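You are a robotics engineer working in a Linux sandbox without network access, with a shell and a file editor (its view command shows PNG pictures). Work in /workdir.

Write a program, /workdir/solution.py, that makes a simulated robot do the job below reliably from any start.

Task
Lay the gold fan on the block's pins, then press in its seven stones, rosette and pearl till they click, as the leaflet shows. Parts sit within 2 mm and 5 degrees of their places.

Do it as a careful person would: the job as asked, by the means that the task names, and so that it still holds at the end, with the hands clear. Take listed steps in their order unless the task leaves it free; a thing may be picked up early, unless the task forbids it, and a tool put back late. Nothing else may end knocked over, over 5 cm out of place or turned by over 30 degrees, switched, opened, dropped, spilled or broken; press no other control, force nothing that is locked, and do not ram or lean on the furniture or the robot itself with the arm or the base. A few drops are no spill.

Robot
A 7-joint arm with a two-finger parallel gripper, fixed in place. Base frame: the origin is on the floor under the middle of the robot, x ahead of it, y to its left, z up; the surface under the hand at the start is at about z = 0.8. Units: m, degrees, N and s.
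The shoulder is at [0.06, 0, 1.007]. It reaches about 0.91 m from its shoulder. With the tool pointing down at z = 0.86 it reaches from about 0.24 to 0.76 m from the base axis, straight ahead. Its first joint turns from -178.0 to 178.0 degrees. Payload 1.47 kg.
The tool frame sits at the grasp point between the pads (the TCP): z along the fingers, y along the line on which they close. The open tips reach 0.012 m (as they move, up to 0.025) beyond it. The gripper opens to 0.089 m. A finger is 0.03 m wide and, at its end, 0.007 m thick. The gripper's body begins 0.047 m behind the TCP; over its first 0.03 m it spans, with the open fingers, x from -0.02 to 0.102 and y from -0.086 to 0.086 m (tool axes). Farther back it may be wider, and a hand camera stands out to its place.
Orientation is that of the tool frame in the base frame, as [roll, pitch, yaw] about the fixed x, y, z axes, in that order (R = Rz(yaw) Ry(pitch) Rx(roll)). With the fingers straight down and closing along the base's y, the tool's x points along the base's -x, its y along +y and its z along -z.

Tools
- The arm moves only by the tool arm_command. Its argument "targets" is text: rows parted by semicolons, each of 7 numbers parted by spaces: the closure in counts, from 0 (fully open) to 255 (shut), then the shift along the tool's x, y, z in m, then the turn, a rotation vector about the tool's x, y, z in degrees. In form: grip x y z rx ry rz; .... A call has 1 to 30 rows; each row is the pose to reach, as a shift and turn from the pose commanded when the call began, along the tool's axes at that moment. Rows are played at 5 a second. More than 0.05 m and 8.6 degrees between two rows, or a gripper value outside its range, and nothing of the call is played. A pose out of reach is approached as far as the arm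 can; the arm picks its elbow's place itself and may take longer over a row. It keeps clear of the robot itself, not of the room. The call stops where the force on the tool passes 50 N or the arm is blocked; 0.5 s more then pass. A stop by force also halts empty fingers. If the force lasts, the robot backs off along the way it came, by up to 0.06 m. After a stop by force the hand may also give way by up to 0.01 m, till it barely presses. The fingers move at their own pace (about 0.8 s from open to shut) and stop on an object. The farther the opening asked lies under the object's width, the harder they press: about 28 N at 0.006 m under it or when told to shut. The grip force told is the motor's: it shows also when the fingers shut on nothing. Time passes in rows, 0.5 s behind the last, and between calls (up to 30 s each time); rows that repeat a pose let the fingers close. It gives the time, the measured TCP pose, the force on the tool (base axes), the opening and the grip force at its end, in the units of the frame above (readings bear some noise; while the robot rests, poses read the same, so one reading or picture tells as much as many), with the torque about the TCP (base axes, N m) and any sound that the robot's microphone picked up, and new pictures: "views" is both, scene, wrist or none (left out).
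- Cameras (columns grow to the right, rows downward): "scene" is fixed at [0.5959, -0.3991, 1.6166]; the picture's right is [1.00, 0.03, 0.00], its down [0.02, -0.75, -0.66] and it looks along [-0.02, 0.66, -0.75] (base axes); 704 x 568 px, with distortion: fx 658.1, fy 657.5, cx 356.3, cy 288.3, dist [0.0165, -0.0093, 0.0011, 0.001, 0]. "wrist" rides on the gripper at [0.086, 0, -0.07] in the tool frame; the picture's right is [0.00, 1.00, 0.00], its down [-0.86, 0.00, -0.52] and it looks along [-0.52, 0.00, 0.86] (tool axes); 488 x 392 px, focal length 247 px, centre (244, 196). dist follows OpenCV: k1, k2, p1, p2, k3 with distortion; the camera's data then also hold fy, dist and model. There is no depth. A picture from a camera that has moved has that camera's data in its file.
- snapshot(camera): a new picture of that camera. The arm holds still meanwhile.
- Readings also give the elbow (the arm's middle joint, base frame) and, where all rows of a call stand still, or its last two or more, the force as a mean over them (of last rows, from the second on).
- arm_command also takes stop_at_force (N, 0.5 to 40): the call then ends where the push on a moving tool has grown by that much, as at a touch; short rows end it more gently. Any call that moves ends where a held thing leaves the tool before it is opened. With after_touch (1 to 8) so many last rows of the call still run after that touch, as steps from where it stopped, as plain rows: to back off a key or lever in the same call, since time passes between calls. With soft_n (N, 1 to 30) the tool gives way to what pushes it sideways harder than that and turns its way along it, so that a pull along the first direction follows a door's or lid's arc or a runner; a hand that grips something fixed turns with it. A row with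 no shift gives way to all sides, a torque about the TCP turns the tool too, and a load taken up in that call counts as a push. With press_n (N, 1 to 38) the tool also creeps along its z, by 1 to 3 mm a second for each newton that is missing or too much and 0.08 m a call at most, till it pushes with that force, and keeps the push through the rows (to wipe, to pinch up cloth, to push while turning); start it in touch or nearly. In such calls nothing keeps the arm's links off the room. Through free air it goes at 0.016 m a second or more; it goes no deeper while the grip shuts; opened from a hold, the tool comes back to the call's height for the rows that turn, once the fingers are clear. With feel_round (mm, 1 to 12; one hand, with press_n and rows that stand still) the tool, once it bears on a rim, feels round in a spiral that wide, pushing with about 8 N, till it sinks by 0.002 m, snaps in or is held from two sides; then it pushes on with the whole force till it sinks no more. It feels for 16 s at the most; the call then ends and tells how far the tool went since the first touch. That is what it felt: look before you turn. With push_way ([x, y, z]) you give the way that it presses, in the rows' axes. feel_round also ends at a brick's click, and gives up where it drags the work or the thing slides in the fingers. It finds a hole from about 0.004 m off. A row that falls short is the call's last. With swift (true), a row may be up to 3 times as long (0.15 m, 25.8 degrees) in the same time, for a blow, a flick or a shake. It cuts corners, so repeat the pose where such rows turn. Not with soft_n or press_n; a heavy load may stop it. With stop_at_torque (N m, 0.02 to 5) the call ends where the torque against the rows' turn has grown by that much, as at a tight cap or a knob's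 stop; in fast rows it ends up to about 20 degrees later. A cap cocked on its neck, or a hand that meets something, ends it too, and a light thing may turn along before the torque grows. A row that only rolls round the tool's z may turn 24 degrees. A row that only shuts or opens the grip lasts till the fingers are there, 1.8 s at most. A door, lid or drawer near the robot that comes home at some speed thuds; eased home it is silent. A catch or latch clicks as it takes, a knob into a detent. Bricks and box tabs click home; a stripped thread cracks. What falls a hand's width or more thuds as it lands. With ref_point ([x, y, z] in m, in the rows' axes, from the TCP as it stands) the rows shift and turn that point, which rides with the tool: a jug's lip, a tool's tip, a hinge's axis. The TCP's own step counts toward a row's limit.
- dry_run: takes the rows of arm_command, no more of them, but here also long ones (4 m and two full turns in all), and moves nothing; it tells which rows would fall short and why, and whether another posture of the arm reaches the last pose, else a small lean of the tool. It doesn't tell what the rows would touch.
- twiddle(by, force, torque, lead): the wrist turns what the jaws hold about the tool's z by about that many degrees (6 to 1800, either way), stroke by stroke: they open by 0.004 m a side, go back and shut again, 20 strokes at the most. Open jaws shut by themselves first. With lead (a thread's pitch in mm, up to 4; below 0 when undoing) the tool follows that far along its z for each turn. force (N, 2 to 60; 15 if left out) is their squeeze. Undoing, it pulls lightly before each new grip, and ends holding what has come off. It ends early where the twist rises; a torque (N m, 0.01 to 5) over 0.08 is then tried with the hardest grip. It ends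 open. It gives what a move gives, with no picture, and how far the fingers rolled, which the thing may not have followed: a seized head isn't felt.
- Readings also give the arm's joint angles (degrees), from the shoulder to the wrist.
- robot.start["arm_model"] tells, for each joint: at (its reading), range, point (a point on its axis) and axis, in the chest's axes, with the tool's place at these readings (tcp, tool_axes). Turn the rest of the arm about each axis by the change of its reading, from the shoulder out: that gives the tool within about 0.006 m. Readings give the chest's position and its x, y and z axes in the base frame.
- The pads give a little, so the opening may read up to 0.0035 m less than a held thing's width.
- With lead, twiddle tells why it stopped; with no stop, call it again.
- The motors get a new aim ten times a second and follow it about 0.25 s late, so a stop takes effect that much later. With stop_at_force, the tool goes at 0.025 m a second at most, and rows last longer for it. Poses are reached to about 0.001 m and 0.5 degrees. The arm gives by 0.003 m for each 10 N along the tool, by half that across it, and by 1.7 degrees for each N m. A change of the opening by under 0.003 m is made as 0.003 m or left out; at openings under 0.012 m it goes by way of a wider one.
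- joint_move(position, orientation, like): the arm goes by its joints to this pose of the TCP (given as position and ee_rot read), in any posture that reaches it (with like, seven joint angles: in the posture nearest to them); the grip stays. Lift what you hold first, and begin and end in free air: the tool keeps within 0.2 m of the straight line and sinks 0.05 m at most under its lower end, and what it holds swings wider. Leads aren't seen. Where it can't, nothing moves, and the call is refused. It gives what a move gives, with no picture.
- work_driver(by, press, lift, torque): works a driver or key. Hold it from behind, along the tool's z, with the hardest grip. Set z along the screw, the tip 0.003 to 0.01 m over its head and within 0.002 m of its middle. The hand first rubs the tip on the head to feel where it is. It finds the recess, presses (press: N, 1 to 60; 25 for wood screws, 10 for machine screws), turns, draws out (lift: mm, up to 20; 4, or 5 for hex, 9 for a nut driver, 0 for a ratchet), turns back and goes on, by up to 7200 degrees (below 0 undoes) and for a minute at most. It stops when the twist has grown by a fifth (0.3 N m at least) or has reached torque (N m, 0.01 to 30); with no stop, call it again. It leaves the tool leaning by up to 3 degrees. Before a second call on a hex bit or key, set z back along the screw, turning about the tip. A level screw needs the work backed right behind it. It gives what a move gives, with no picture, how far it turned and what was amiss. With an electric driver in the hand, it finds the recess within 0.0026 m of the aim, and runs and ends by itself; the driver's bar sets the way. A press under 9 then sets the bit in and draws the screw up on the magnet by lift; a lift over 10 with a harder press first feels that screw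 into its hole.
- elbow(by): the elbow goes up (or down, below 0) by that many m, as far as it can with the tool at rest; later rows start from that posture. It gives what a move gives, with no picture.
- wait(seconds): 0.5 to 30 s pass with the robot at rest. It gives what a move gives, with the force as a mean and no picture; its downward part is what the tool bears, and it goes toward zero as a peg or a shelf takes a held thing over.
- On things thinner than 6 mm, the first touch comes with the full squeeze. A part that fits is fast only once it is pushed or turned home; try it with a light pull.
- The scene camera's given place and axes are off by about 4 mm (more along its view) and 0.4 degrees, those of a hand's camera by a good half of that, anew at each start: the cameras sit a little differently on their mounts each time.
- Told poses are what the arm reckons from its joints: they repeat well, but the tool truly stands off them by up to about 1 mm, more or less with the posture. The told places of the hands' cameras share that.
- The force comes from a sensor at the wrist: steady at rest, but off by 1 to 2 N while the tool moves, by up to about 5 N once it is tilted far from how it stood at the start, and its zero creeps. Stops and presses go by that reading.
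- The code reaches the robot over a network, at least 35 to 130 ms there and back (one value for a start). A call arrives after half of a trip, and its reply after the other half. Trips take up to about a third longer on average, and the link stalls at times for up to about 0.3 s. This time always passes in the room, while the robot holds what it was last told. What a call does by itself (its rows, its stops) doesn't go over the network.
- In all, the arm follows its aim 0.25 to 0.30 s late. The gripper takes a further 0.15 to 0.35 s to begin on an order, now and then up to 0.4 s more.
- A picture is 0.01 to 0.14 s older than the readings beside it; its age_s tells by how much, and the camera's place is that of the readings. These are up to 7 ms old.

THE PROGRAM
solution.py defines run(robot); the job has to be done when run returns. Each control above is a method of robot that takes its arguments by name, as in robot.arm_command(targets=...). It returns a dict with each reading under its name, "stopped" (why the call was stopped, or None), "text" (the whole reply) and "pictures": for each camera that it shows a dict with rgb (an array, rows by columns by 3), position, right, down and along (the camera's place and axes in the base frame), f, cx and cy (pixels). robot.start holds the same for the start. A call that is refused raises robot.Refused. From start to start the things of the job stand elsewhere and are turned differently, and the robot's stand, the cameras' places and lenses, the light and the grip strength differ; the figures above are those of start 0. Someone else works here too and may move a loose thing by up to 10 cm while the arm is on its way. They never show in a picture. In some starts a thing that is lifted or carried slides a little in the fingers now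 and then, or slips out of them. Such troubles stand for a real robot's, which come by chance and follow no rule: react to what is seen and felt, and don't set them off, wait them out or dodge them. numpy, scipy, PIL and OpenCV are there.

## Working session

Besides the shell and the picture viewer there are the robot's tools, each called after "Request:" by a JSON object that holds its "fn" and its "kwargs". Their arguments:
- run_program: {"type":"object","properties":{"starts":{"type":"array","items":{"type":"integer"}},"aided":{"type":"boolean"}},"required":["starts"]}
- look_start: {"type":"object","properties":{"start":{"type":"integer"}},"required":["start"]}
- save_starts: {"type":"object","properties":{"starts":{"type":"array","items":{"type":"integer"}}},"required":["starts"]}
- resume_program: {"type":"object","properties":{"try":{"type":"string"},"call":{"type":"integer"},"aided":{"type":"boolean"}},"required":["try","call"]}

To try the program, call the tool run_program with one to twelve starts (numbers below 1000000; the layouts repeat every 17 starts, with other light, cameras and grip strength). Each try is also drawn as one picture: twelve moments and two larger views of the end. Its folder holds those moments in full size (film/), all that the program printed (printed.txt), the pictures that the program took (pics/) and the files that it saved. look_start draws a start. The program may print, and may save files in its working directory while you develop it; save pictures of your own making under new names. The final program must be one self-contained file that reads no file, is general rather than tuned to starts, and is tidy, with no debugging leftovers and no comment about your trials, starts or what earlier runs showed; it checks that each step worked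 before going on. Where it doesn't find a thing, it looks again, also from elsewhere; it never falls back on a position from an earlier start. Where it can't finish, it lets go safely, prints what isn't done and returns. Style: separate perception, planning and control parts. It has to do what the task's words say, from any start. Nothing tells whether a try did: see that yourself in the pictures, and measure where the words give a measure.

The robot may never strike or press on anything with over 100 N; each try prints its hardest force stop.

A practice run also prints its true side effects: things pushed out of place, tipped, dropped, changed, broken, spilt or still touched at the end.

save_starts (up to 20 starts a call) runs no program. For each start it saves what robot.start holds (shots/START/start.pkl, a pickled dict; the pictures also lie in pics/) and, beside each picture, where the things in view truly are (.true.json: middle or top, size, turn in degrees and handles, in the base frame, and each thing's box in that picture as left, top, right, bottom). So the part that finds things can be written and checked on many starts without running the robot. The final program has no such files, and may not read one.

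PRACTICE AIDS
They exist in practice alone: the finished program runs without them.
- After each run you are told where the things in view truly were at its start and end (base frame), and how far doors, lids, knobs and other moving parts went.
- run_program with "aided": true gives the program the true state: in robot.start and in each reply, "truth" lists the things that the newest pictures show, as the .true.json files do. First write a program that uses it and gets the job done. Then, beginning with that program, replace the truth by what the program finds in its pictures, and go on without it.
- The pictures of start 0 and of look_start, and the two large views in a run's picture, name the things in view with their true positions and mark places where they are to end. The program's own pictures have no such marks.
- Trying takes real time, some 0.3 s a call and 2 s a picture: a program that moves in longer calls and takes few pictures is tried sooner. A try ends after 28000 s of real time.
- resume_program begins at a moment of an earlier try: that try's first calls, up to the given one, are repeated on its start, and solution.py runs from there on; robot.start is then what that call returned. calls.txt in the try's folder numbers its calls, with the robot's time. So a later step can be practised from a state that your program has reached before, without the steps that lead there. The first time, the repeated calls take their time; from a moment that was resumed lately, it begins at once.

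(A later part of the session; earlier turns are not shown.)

View /workdir/dev/m314.png

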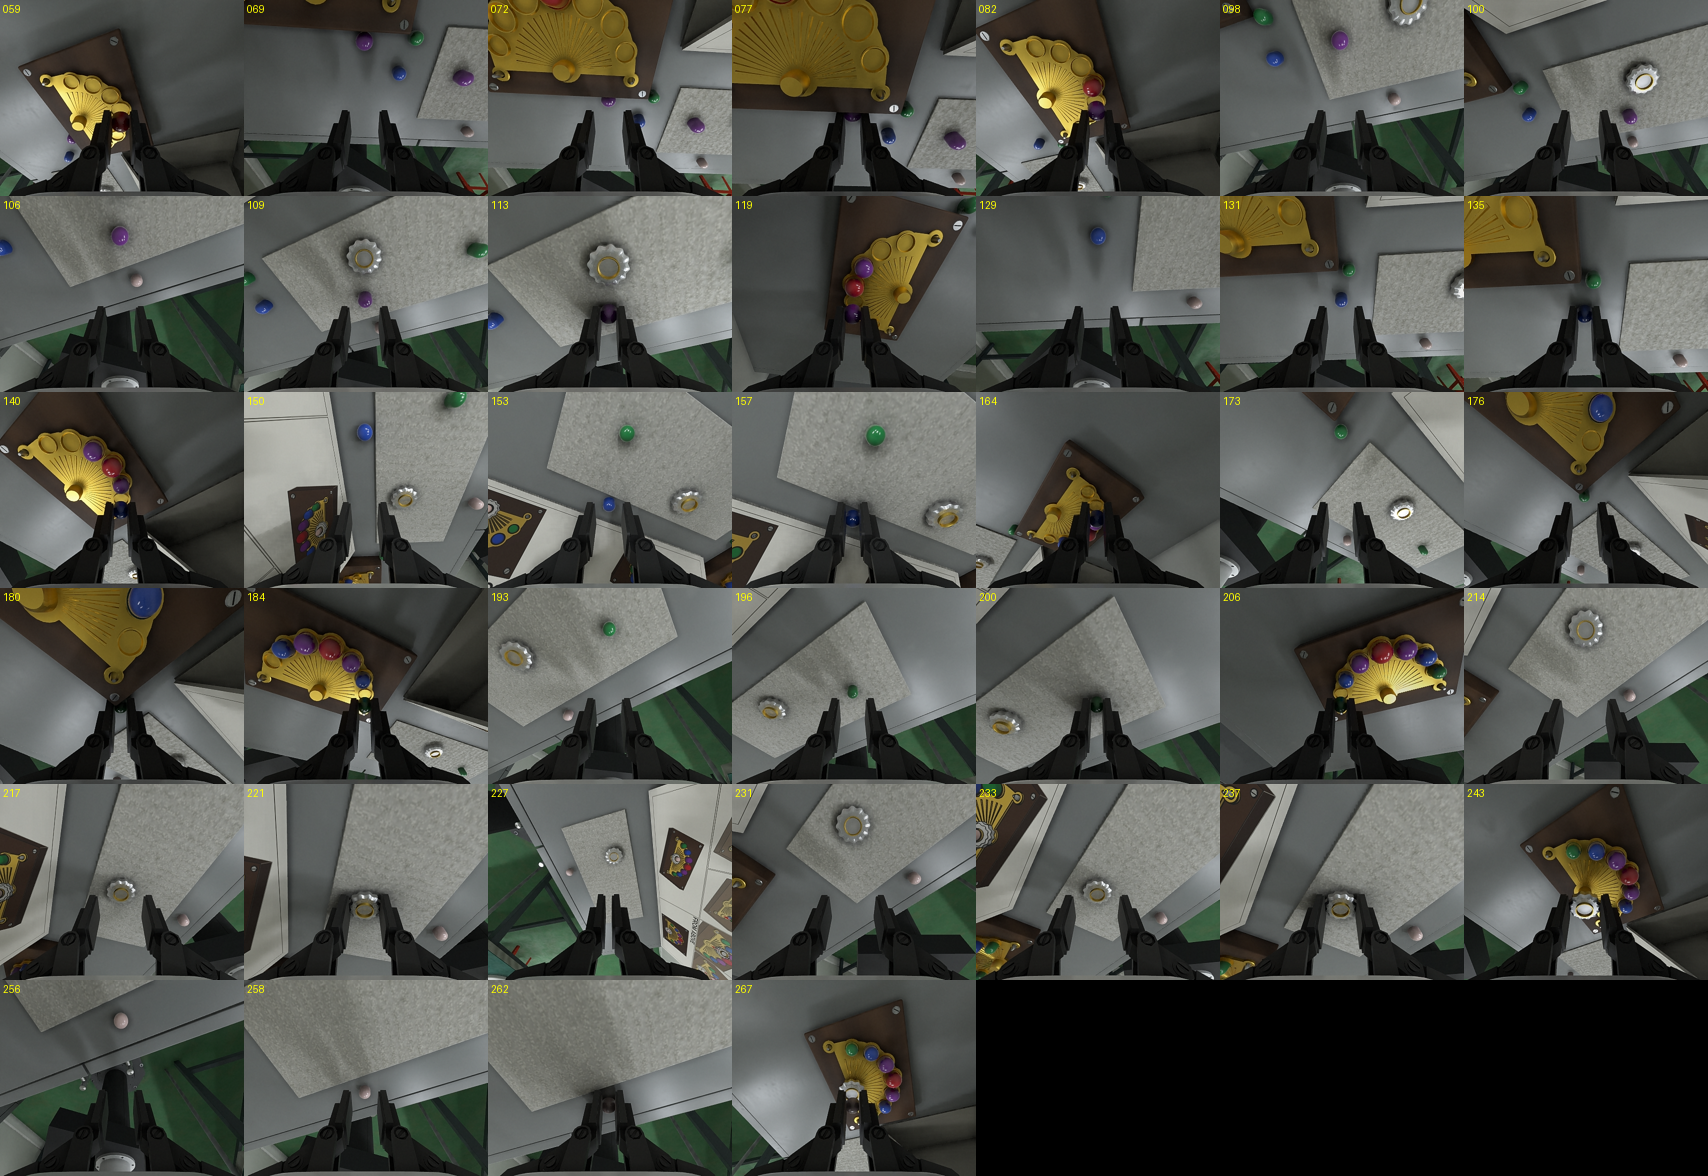

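Request:
{"fn": "run_program", "kwargs": {"starts": [20401,31402,42403,53404,64405,75406,86407,97408,108409,219410,330411,441412]}}

```text
start 20401: the program ran to its end; ended at 463 s after 242 calls; force stops 0; side effects: none; picture: runs/039_start20401/film.png
truly, at the start (base frame, m): fan setting middle [0.431, 0.565, 0.807], turned -23.0 degrees; green stone middle [0.695, 0.033, 0.807], turned -55.0 degrees; blue stone middle [0.434, 0.338, 0.807], turned 33.0 degrees; purple stone middle [0.695, 0.22, 0.811], turned -36.0 degrees; red stone middle [0.746, 0.056, 0.808], turned -33.0 degrees; purple stone middle [0.681, 0.269, 0.808], turned 4.0 degrees; blue stone middle [0.527, 0.354, 0.807], turned 8.0 degrees; green stone middle [0.624, 0.294, 0.81], turned 49.0 degrees; rosette middle [0.81, 0.069, 0.806], turned -60.0 degrees; pearl middle [0.607, 0.26, 0.81], turned 68.0 degrees
truly, at the end (base frame, m): fan setting middle [0.543, 0.459, 0.827], turned -45.0 degrees; green stone middle [0.503, 0.488, 0.83], turned -31.0 degrees; blue stone middle [0.524, 0.494, 0.83], turned 160.0 degrees; purple stone middle [0.545, 0.49, 0.831], turned 124.0 degrees; red stone middle [0.563, 0.479, 0.831], turned 68.0 degrees; purple stone middle [0.575, 0.46, 0.831], turned -134.0 degrees; blue stone middle [0.578, 0.439, 0.83], turned 72.0 degrees; green stone middle [0.573, 0.418, 0.83], turned 140.0 degrees; rosette middle [0.526, 0.442, 0.834], turned -15.0 degrees; pearl middle [0.526, 0.442, 0.844], turned 19.0 degrees; leaflet middle [0.83, 0.299, 0.933], turned -45.0 degrees; clamp nut middle [0.276, 0.749, 0.877], turned -45.0 degrees; pouring funnel middle [0.209, 0.706, 0.893], turned -45.0 degrees
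truly, parts that move: left low cupboard door turns from 0 (shut) to 108 (open) degrees: 0 at the start, 0 to 0 on the way, 0 at the end; right low cupboard door turns from 0 (shut) to 108 (open) degrees: 0 at the start, 0 to 0 on the way, 0 at the end
Done: the fan lies on its pins and all nine parts are pressed home.

start 31402: the program ran to its end; ended at 452 s after 241 calls; force stops 0; side effects: none; picture: runs/039_start31402/film.png
truly, at the start (base frame, m): fan setting middle [0.347, 0.493, 0.807], turned 100.0 degrees; green stone middle [0.45, 0.301, 0.807], turned -149.0 degrees; blue stone middle [0.779, 0.104, 0.807], turned 2.0 degrees; purple stone middle [0.577, 0.268, 0.811], turned 162.0 degrees; red stone middle [0.669, 0.219, 0.811], turned 32.0 degrees; purple stone middle [0.515, 0.367, 0.808], turned 5.0 degrees; blue stone middle [0.485, 0.393, 0.807], turned 127.0 degrees; green stone middle [0.404, 0.397, 0.807], turned -50.0 degrees; rosette middle [0.561, 0.321, 0.809], turned -84.0 degrees; pearl middle [0.542, 0.193, 0.807], turned 116.0 degrees; pouring funnel middle [0.173, 0.742, 0.893], turned -45.0 degrees
truly, at the end (base frame, m): fan setting middle [0.508, 0.494, 0.827], turned -45.0 degrees; green stone middle [0.468, 0.523, 0.83], turned -163.0 degrees; blue stone middle [0.489, 0.529, 0.83], turned 161.0 degrees; purple stone middle [0.51, 0.525, 0.831], turned -20.0 degrees; red stone middle [0.528, 0.513, 0.831], turned 149.0 degrees; purple stone middle [0.54, 0.495, 0.831], turned 38.0 degrees; blue stone middle [0.543, 0.474, 0.83], turned 23.0 degrees; green stone middle [0.538, 0.453, 0.83], turned -27.0 degrees; rosette middle [0.491, 0.477, 0.834], turned 15.0 degrees; pearl middle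 [0.491, 0.477, 0.844], turned -168.0 degrees; leaflet middle [0.787, 0.339, 0.933], turned -46.0 degrees; clamp nut middle [0.241, 0.785, 0.877], turned -45.0 degrees; pouring funnel middle [0.173, 0.742, 0.893], turned -45.0 degrees
truly, parts that move: left low cupboard door turns from 0 (shut) to 108 (open) degrees: 0 at the start, 0 to 0 on the way, 0 at the end; right low cupboard door turns from 0 (shut) to 108 (open) degrees: 0 at the start, 0 to 0 on the way, 0 at the end
Trouble: the arm stopped in row 13: the held thing left the tool.
Done: the fan lies on its pins and all nine parts are pressed home.

start 42403: the program ran to its end; ended at 465 s after 241 calls; force stops 0; side effects: none; picture: runs/039_start42403/film.png
truly, at the start (base frame, m): fan setting middle [0.338, 0.485, 0.807], turned 104.0 degrees; green stone middle [0.583, 0.253, 0.81], turned -117.0 degrees; blue stone middle [0.737, 0.117, 0.81], turned 52.0 degrees; purple stone middle [0.483, 0.41, 0.808], turned 59.0 degrees; red stone middle [0.578, 0.179, 0.808], turned -175.0 degrees; purple stone middle [0.812, 0.103, 0.808], turned -93.0 degrees; blue stone middle [0.447, 0.316, 0.807], turned -40.0 degrees; green stone middle [0.756, 0.027, 0.807], turned 150.0 degrees; rosette middle [0.635, 0.228, 0.809], turned -35.0 degrees; pearl middle [0.75, 0.203, 0.807], turned -165.0 degrees; pouring funnel middle [0.209, 0.706, 0.893], turned -45.0 degrees; mould table middle [0.067, 0.689, 0.907], turned -45.0 degrees
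truly, at the end (base frame, m): fan setting middle [0.544, 0.458, 0.827], turned -45.0 degrees; green stone middle [0.573, 0.418, 0.83], turned -69.0 degrees; blue stone middle [0.524, 0.493, 0.83], turned 33.0 degrees; purple stone middle [0.575, 0.46, 0.831], turned 139.0 degrees; red stone middle [0.563, 0.478, 0.831], turned -82.0 degrees; purple stone middle [0.545, 0.49, 0.831], turned -134.0 degrees; blue stone middle [0.578, 0.439, 0.83], turned -4.0 degrees; green stone middle [0.503, 0.488, 0.83], turned 165.0 degrees; rosette middle [0.526, 0.441, 0.834], turned 46.0 degrees; pearl middle [0.526, 0.441, 0.844], turned -143.0 degrees; leaflet middle [0.83, 0.299, 0.933], turned -45.0 degrees; clamp nut middle [0.276, 0.749, 0.877], turned -45.0 degrees; pouring funnel middle [0.209, 0.706, 0.893], turned -45.0 degrees
truly, parts that move: left low cupboard door turns from 0 (shut) to 108 (open) degrees: 0 at the start, 0 to 0 on the way, 0 at the end; right low cupboard door turns from 0 (shut) to 108 (open) degrees: 0 at the start, 0 to 0 on the way, 0 at the end
Done: the fan lies on its pins and all nine parts are pressed home.

start 53404: the program ran to its end; ended at 392 s after 216 calls; force stops 0; side effects: none; picture: runs/039_start53404/film.png
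truly, at the start (base frame, m): fan setting middle [0.258, 0.365, 0.807], turned -147.0 degrees; green stone middle [0.44, 0.208, 0.807], turned 78.0 degrees; blue stone middle [0.398, 0.195, 0.807], turned 101.0 degrees; purple stone middle [0.704, 0.027, 0.808], turned -46.0 degrees; red stone middle [0.62, 0.036, 0.811], turned -42.0 degrees; purple stone middle [0.393, 0.296, 0.808], turned 141.0 degrees; blue stone middle [0.528, 0.054, 0.81], turned -113.0 degrees; green stone middle [0.398, 0.254, 0.807], turned -69.0 degrees; rosette middle [0.475, 0.16, 0.809], turned -81.0 degrees; pearl middle [0.559, 0.125, 0.81], turned 177.0 degrees; leaflet middle [0.724, 0.193, 0.933], turned -45.0 degrees
truly, at the end (base frame, m): fan setting middle [0.439, 0.353, 0.827], turned -45.0 degrees; green stone middle [0.398, 0.382, 0.83], turned 68.0 degrees; blue stone middle [0.473, 0.333, 0.83], turned 171.0 degrees; purple stone middle [0.44, 0.384, 0.831], turned -158.0 degrees; red stone middle [0.458, 0.373, 0.831], turned 64.0 degrees; purple stone middle [0.47, 0.354, 0.831], turned -138.0 degrees; blue stone middle [0.419, 0.388, 0.83], turned -128.0 degrees; green stone middle [0.468, 0.312, 0.83], turned -36.0 degrees; rosette middle [0.421, 0.336, 0.834], turned -14.0 degrees; pearl middle [0.421, 0.336, 0.844], turned 156.0 degrees; leaflet middle [0.724, 0.193, 0.933], turned -45.0 degrees; clamp nut middle [0.17, 0.643, 0.877], turned -45.0 degrees; pouring funnel middle [0.103, 0.6, 0.893], turned -45.0 degrees
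truly, parts that move: left low cupboard door turns from 0 (shut) to 108 (open) degrees: 0 at the start, 0 to 0 on the way, 0 at the end; right low cupboard door turns from 0 (shut) to 108 (open) degrees: 0 at the start, 0 to 0 on the way, 0 at the end
Trouble: the fan is not where it was.
Done: the fan lies on its pins and all nine parts are pressed home.

start 64405: the program ran to its end; ended at 440 s after 228 calls; force stops 0; side effects: none; picture: runs/039_start64405/film.png
truly, at the start (base frame, m): fan setting middle [0.328, 0.338, 0.807], turned -47.0 degrees; green stone middle [0.624, 0.062, 0.807], turned 25.0 degrees; blue stone middle [0.353, 0.521, 0.807], turned -99.0 degrees; purple stone middle [0.592, 0.116, 0.811], turned -35.0 degrees; red stone middle [0.283, 0.275, 0.807], turned -20.0 degrees; purple stone middle [0.55, 0.175, 0.811], turned -58.0 degrees; blue stone middle [0.662, 0.03, 0.807], turned -62.0 degrees; green stone middle [0.432, 0.34, 0.807], turned 36.0 degrees; rosette middle [0.534, 0.248, 0.809], turned -39.0 degrees; pearl middle [0.643, 0.17, 0.807], turned 71.0 degrees; leaflet middle [0.724, 0.264, 0.933], turned -45.0 degrees
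truly, at the end (base frame, m): fan setting middle [0.438, 0.424, 0.827], turned -45.0 degrees; green stone middle [0.397, 0.453, 0.83], turned 37.0 degrees; blue stone middle [0.418, 0.459, 0.83], turned -169.0 degrees; purple stone middle [0.439, 0.455, 0.831], turned 101.0 degrees; red stone middle [0.457, 0.444, 0.831], turned 49.0 degrees; purple stone middle [0.469, 0.425, 0.831], turned 47.0 degrees; blue stone middle [0.472, 0.404, 0.83], turned 37.0 degrees; green stone middle [0.467, 0.383, 0.83], turned 55.0 degrees; rosette middle [0.42, 0.407, 0.834], turned 166.0 degrees; pearl middle [0.42, 0.407, 0.844], turned -64.0 degrees; leaflet middle [0.724, 0.264, 0.933], turned -45.0 degrees; clamp nut middle [0.17, 0.714, 0.877], turned -45.0 degrees; pouring funnel middle [0.103, 0.671, 0.893], turned -45.0 degrees
truly, parts that move: left low cupboard door turns from 0 (shut) to 108 (open) degrees: 0 at the start, 0 to 0 on the way, 0 at the end; right low cupboard door turns from 0 (shut) to 108 (open) degrees: 0 at the start, 0 to 0 on the way, 0 at the end
Done: the fan lies on its pins and all nine parts are pressed home.

start 75406: the program ran to its end; ended at 405 s after 212 calls; force stops 0; side effects: none; picture: runs/039_start75406/film.png
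truly, at the start (base frame, m): fan setting middle [0.3, 0.459, 0.807], turned -75.0 degrees; green stone middle [0.572, 0.217, 0.81], turned 77.0 degrees; blue stone middle [0.677, 0.134, 0.807], turned 109.0 degrees; purple stone middle [0.569, 0.086, 0.808], turned -4.0 degrees; red stone middle [0.538, 0.25, 0.811], turned 99.0 degrees; purple stone middle [0.458, 0.284, 0.811], turned 98.0 degrees; blue stone middle [0.623, 0.092, 0.807], turned -52.0 degrees; green stone middle [0.414, 0.358, 0.807], turned 157.0 degrees; rosette middle [0.528, 0.146, 0.806], turned 14.0 degrees; pearl middle [0.507, 0.274, 0.81], turned -16.0 degrees
truly, at the end (base frame, m): fan setting middle [0.438, 0.494, 0.827], turned -45.0 degrees; green stone middle [0.397, 0.523, 0.83], turned 69.0 degrees; blue stone middle [0.473, 0.474, 0.83], turned -177.0 degrees; purple stone middle [0.439, 0.525, 0.831], turned -48.0 degrees; red stone middle [0.458, 0.513, 0.831], turned -137.0 degrees; purple stone middle [0.469, 0.495, 0.831], turned -174.0 degrees; blue stone middle [0.418, 0.529, 0.83], turned -73.0 degrees; green stone middle [0.467, 0.453, 0.83], turned 177.0 degrees; rosette middle [0.421, 0.477, 0.834], turned -44.0 degrees; pearl middle [0.421, 0.477, 0.844], turned 78.0 degrees; leaflet middle [0.724, 0.335, 0.933], turned -45.0 degrees; clamp nut middle [0.17, 0.785, 0.877], turned -45.0 degrees; pouring funnel middle [0.103, 0.742, 0.893], turned -45.0 degrees
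truly, parts that move: left low cupboard door turns from 0 (shut) to 108 (open) degrees: 0 at the start, 0 to 0 on the way, 0 at the end; right low cupboard door turns from 0 (shut) to 108 (open) degrees: 0 at the start, 0 to 0 on the way, 0 at the end
Done: the fan lies on its pins and all nine parts are pressed home.

start 86407: the program ran to its end; ended at 481 s after 227 calls; force stops 0; side effects: none; picture: runs/039_start86407/film.png
truly, at the start (base frame, m): fan setting middle [0.341, 0.481, 0.807], turned 173.0 degrees; green stone middle [0.519, 0.316, 0.81], turned -95.0 degrees; blue stone middle [0.408, 0.302, 0.807], turned 157.0 degrees; purple stone middle [0.553, 0.286, 0.811], turned -14.0 degrees; red stone middle [0.698, 0.139, 0.808], turned -112.0 degrees; purple stone middle [0.632, 0.139, 0.808], turned 156.0 degrees; blue stone middle [0.657, 0.223, 0.807], turned 49.0 degrees; green stone middle [0.452, 0.367, 0.81], turned -113.0 degrees; rosette middle [0.522, 0.209, 0.806], turned -122.0 degrees; pearl middle [0.404, 0.36, 0.808], turned 176.0 degrees
truly, at the end (base frame, m): fan setting middle [0.438, 0.565, 0.827], turned -44.0 degrees; green stone middle [0.397, 0.594, 0.83], turned -105.0 degrees; blue stone middle [0.473, 0.546, 0.83], turned 64.0 degrees; purple stone middle [0.469, 0.567, 0.831], turned 79.0 degrees; red stone middle [0.457, 0.585, 0.831], turned -12.0 degrees; purple stone middle [0.439, 0.597, 0.831], turned -87.0 degrees; blue stone middle [0.417, 0.6, 0.83], turned 39.0 degrees; green stone middle [0.467, 0.525, 0.83], turned -102.0 degrees; rosette middle [0.421, 0.548, 0.834], turned -14.0 degrees; pearl middle [0.421, 0.548, 0.844], turned -130.0 degrees; leaflet middle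 [0.709, 0.407, 0.933], turned -46.0 degrees; clamp nut middle [0.17, 0.856, 0.877], turned -45.0 degrees; pouring funnel middle [0.103, 0.812, 0.893], turned -45.0 degrees
truly, parts that move: left low cupboard door turns from 0 (shut) to 108 (open) degrees: 0 at the start, 0 to 0 on the way, 0 at the end; right low cupboard door turns from 0 (shut) to 108 (open) degrees: 0 at the start, 0 to 0 on the way, 0 at the end
Done: the fan lies on its pins and all nine parts are pressed home.

start 97408: the program ran to its end; ended at 492 s after 248 calls; force stops 0; side effects: none; picture: runs/039_start97408/film.png
truly, at the start (base frame, m): fan setting middle [0.282, 0.428, 0.807], turned 126.0 degrees; green stone middle [0.59, 0.097, 0.807], turned 119.0 degrees; blue stone middle [0.365, 0.218, 0.807], turned 75.0 degrees; purple stone middle [0.638, 0.124, 0.808], turned -73.0 degrees; red stone middle [0.42, 0.323, 0.811], turned 58.0 degrees; purple stone middle [0.621, 0.179, 0.808], turned 2.0 degrees; blue stone middle [0.421, 0.174, 0.807], turned -34.0 degrees; green stone middle [0.509, 0.277, 0.81], turned -133.0 degrees; rosette middle [0.353, 0.338, 0.806], turned 57.0 degrees; pearl middle [0.469, 0.268, 0.81], turned 172.0 degrees; leaflet middle [0.639, 0.351, 0.933], turned -46.0 degrees
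truly, at the end (base frame, m): fan setting middle [0.367, 0.494, 0.827], turned -45.0 degrees; green stone middle [0.326, 0.523, 0.83], turned 126.0 degrees; blue stone middle [0.402, 0.474, 0.83], turned -3.0 degrees; purple stone middle [0.369, 0.525, 0.831], turned 76.0 degrees; red stone middle [0.387, 0.514, 0.831], turned 175.0 degrees; purple stone middle [0.398, 0.496, 0.831], turned -175.0 degrees; blue stone middle [0.347, 0.529, 0.83], turned 113.0 degrees; green stone middle [0.396, 0.453, 0.83], turned -53.0 degrees; rosette middle [0.35, 0.477, 0.834], turned 76.0 degrees; pearl middle [0.35, 0.477, 0.844], turned -70.0 degrees; leaflet middle [0.639, 0.351, 0.933], turned -46.0 degrees
truly, parts that move: left low cupboard door turns from 0 (shut) to 108 (open) degrees: 0 at the start, 0 to 0 on the way, 0 at the end; right low cupboard door turns from 0 (shut) to 108 (open) degrees: 0 at the start, 0 to 0 on the way, 0 at the end
Trouble: the arm stopped in row 2: the held thing left the tool.
Done: the fan lies on its pins and all nine parts are pressed home.

start 108409: the program ran to its end; ended at 468 s after 255 calls; force stops 0; side effects: none; picture: runs/039_start108409/film.png
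truly, at the start (base frame, m): fan setting middle [0.453, 0.337, 0.807], turned 142.0 degrees; green stone middle [0.533, 0.274, 0.807], turned 145.0 degrees; blue stone middle [0.71, 0.008, 0.809], turned 30.0 degrees; purple stone middle [0.526, 0.164, 0.808], turned 24.0 degrees; red stone middle [0.547, 0.24, 0.808], turned 131.0 degrees; purple stone middle [0.668, 0.07, 0.811], turned 106.0 degrees; blue stone middle [0.702, 0.145, 0.81], turned 46.0 degrees; green stone middle [0.734, -0.03, 0.807], turned -108.0 degrees; rosette middle [0.727, 0.081, 0.809], turned 105.0 degrees; pearl middle [0.663, 0.16, 0.81], turned -28.0 degrees
truly, at the end (base frame, m): fan setting middle [0.544, 0.388, 0.827], turned -45.0 degrees; green stone middle [0.573, 0.347, 0.83], turned -176.0 degrees; blue stone middle [0.524, 0.423, 0.83], turned 20.0 degrees; purple stone middle [0.575, 0.389, 0.831], turned 130.0 degrees; red stone middle [0.564, 0.407, 0.831], turned 171.0 degrees; purple stone middle [0.545, 0.419, 0.831], turned 67.0 degrees; blue stone middle [0.579, 0.368, 0.83], turned 157.0 degrees; green stone middle [0.503, 0.417, 0.83], turned -86.0 degrees; rosette middle [0.527, 0.371, 0.834], turned -134.0 degrees; pearl middle [0.527, 0.371, 0.844], turned -61.0 degrees; leaflet middle [0.83, 0.229, 0.933], turned -45.0 degrees; clamp nut middle [0.276, 0.679, 0.877], turned -45.0 degrees; pouring funnel middle [0.209, 0.636, 0.893], turned -45.0 degrees
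truly, parts that move: left low cupboard door turns from 0 (shut) to 108 (open) degrees: 0 at the start, 0 to 0 on the way, 0 at the end; right low cupboard door turns from 0 (shut) to 108 (open) degrees: 0 at the start, 0 to 0 on the way, 0 at the end
Done: the fan lies on its pins and all nine parts are pressed home.

start 219410: the program ran to its end; ended at 441 s after 238 calls; force stops 0; side effects: none; picture: runs/039_start219410/film.png
truly, at the start (base frame, m): fan setting middle [0.314, 0.535, 0.807], turned -103.0 degrees; green stone middle [0.584, 0.115, 0.81], turned 163.0 degrees; blue stone middle [0.428, 0.3, 0.807], turned 137.0 degrees; purple stone middle [0.421, 0.351, 0.808], turned -150.0 degrees; red stone middle [0.606, 0.147, 0.811], turned -79.0 degrees; purple stone middle [0.479, 0.247, 0.811], turned 40.0 degrees; blue stone middle [0.625, 0.186, 0.807], turned -81.0 degrees; green stone middle [0.46, 0.319, 0.807], turned -53.0 degrees; rosette middle [0.535, 0.21, 0.809], turned -57.0 degrees; pearl middle [0.453, 0.151, 0.807], turned -152.0 degrees
truly, at the end (base frame, m): fan setting middle [0.438, 0.424, 0.827], turned -45.0 degrees; green stone middle [0.397, 0.453, 0.83], turned 172.0 degrees; blue stone middle [0.472, 0.404, 0.83], turned 176.0 degrees; purple stone middle [0.469, 0.425, 0.831], turned -75.0 degrees; red stone middle [0.457, 0.444, 0.831], turned -45.0 degrees; purple stone middle [0.439, 0.455, 0.831], turned -22.0 degrees; blue stone middle [0.418, 0.459, 0.83], turned -168.0 degrees; green stone middle [0.467, 0.383, 0.83], turned -73.0 degrees; rosette middle [0.421, 0.407, 0.834], turned 106.0 degrees; pearl middle [0.421, 0.407, 0.844], turned 144.0 degrees; leaflet middle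 [0.724, 0.264, 0.933], turned -45.0 degrees; clamp nut middle [0.17, 0.714, 0.877], turned -45.0 degrees; pouring funnel middle [0.103, 0.671, 0.893], turned -45.0 degrees
truly, parts that move: right low cupboard door turns from 0 (shut) to 108 (open) degrees: 0 at the start, 0 to 0 on the way, 0 at the end; left low cupboard door turns from 0 (shut) to 108 (open) degrees: 0 at the start, 0 to 0 on the way, 0 at the end
Trouble: the arm stopped in row 2: the held thing left the tool.
Done: the fan lies on its pins and all nine parts are pressed home.

start 330411: the program ran to its end; ended at 416 s after 228 calls; force stops 0; side effects: none; picture: runs/039_start330411/film.png
truly, at the start (base frame, m): fan setting middle [0.232, 0.404, 0.807], turned -17.0 degrees; green stone middle [0.48, 0.181, 0.81], turned 117.0 degrees; blue stone middle [0.433, 0.12, 0.809], turned -7.0 degrees; purple stone middle [0.62, 0.012, 0.808], turned -7.0 degrees; red stone middle [0.618, 0.072, 0.808], turned -57.0 degrees; purple stone middle [0.375, 0.294, 0.808], turned 18.0 degrees; blue stone middle [0.527, 0.08, 0.81], turned 142.0 degrees; green stone middle [0.468, 0.253, 0.81], turned -137.0 degrees; rosette middle [0.427, 0.201, 0.809], turned -117.0 degrees; pearl middle [0.426, 0.264, 0.81], turned 83.0 degrees; leaflet middle [0.653, 0.264, 0.933], turned -45.0 degrees; pouring funnel middle [0.032, 0.671, 0.893], turned -45.0 degrees
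truly, at the end (base frame, m): fan setting middle [0.367, 0.424, 0.827], turned -45.0 degrees; green stone middle [0.326, 0.453, 0.83], turned 115.0 degrees; blue stone middle [0.402, 0.404, 0.83], turned 37.0 degrees; purple stone middle [0.368, 0.456, 0.831], turned -41.0 degrees; red stone middle [0.387, 0.444, 0.831], turned 73.0 degrees; purple stone middle [0.398, 0.426, 0.831], turned 75.0 degrees; blue stone middle [0.347, 0.459, 0.83], turned 122.0 degrees; green stone middle [0.396, 0.383, 0.83], turned -50.0 degrees; rosette middle [0.35, 0.407, 0.834], turned -13.0 degrees; pearl middle [0.35, 0.407, 0.844], turned -148.0 degrees; leaflet middle [0.653, 0.264, 0.933], turned -45.0 degrees; clamp nut middle [0.099, 0.714, 0.877], turned -45.0 degrees; pouring funnel middle [0.032, 0.671, 0.893], turned -45.0 degrees
truly, parts that move: left low cupboard door turns from 0 (shut) to 108 (open) degrees: 0 at the start, 0 to 0 on the way, 0 at the end; right low cupboard door turns from 0 (shut) to 108 (open) degrees: 0 at the start, 0 to 0 on the way, 0 at the end
Done: the fan lies on its pins and all nine parts are pressed home.

start 441412: the program ran to its end; ended at 383 s after 208 calls; force stops 0; side effects: none; picture: runs/039_start441412/film.png
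truly, at the start (base frame, m): fan setting middle [0.258, 0.365, 0.807], turned -147.0 degrees; green stone middle [0.44, 0.208, 0.807], turned 78.0 degrees; blue stone middle [0.398, 0.195, 0.807], turned 101.0 degrees; purple stone middle [0.704, 0.027, 0.808], turned -46.0 degrees; red stone middle [0.62, 0.036, 0.811], turned -42.0 degrees; purple stone middle [0.393, 0.296, 0.808], turned 141.0 degrees; blue stone middle [0.528, 0.054, 0.81], turned -113.0 degrees; green stone middle [0.398, 0.254, 0.807], turned -69.0 degrees; rosette middle [0.475, 0.16, 0.809], turned -81.0 degrees; pearl middle [0.559, 0.125, 0.81], turned 177.0 degrees; pouring funnel middle [0.103, 0.6, 0.893], turned -45.0 degrees; clamp nut middle [0.17, 0.643, 0.877], turned -45.0 degrees; mould table middle [-0.039, 0.583, 0.907], turned -45.0 degrees
truly, at the end (base frame, m): fan setting middle [0.438, 0.352, 0.827], turned -45.0 degrees; green stone middle [0.397, 0.382, 0.83], turned 68.0 degrees; blue stone middle [0.473, 0.332, 0.83], turned 172.0 degrees; purple stone middle [0.439, 0.384, 0.831], turned -151.0 degrees; red stone middle [0.457, 0.372, 0.831], turned 64.0 degrees; purple stone middle [0.469, 0.354, 0.831], turned -133.0 degrees; blue stone middle [0.418, 0.387, 0.83], turned -127.0 degrees; green stone middle [0.467, 0.312, 0.83], turned -36.0 degrees; rosette middle [0.421, 0.335, 0.834], turned 16.0 degrees; pearl middle [0.421, 0.335, 0.844], turned 157.0 degrees; leaflet middle [0.724, 0.193, 0.933], turned -45.0 degrees; clamp nut middle [0.17, 0.643, 0.877], turned -45.0 degrees; pouring funnel middle [0.103, 0.6, 0.893], turned -45.0 degrees
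truly, parts that move: left low cupboard door turns from 0 (shut) to 108 (open) degrees: 0 at the start, 0 to 0 on the way, 0 at the end; right low cupboard door turns from 0 (shut) to 108 (open) degrees: 0 at the start, 0 to 0 on the way, 0 at the end
Done: the fan lies on its pins and all nine parts are pressed home.
```

```bash
cd /workdir; cmp solution.py runs/039_start441412/solution.py && cmp solution.py runs/037_start300/solution.py && echo "same file as in all 36 tries"; cat runs/03[789]_*/printed.txt | sed 's/row [0-9]*/row N/' | sort | uniq -c; grep -l "left the tool" runs/03[789]_*/printed.txt | wc -l; grep -l "not where it was" runs/03[789]_*/printed.txt | wc -l
```

```text
same file as in all 36 tries
     36 Done: the fan lies on its pins and all nine parts are pressed home.
      4 Trouble: the arm stopped in row N: the held thing left the tool.
      1 Trouble: the fan is not where it was.
      1 Trouble: the purple stone is not where it was.
      1 Trouble: the red stone is not where it was.
4
3
```

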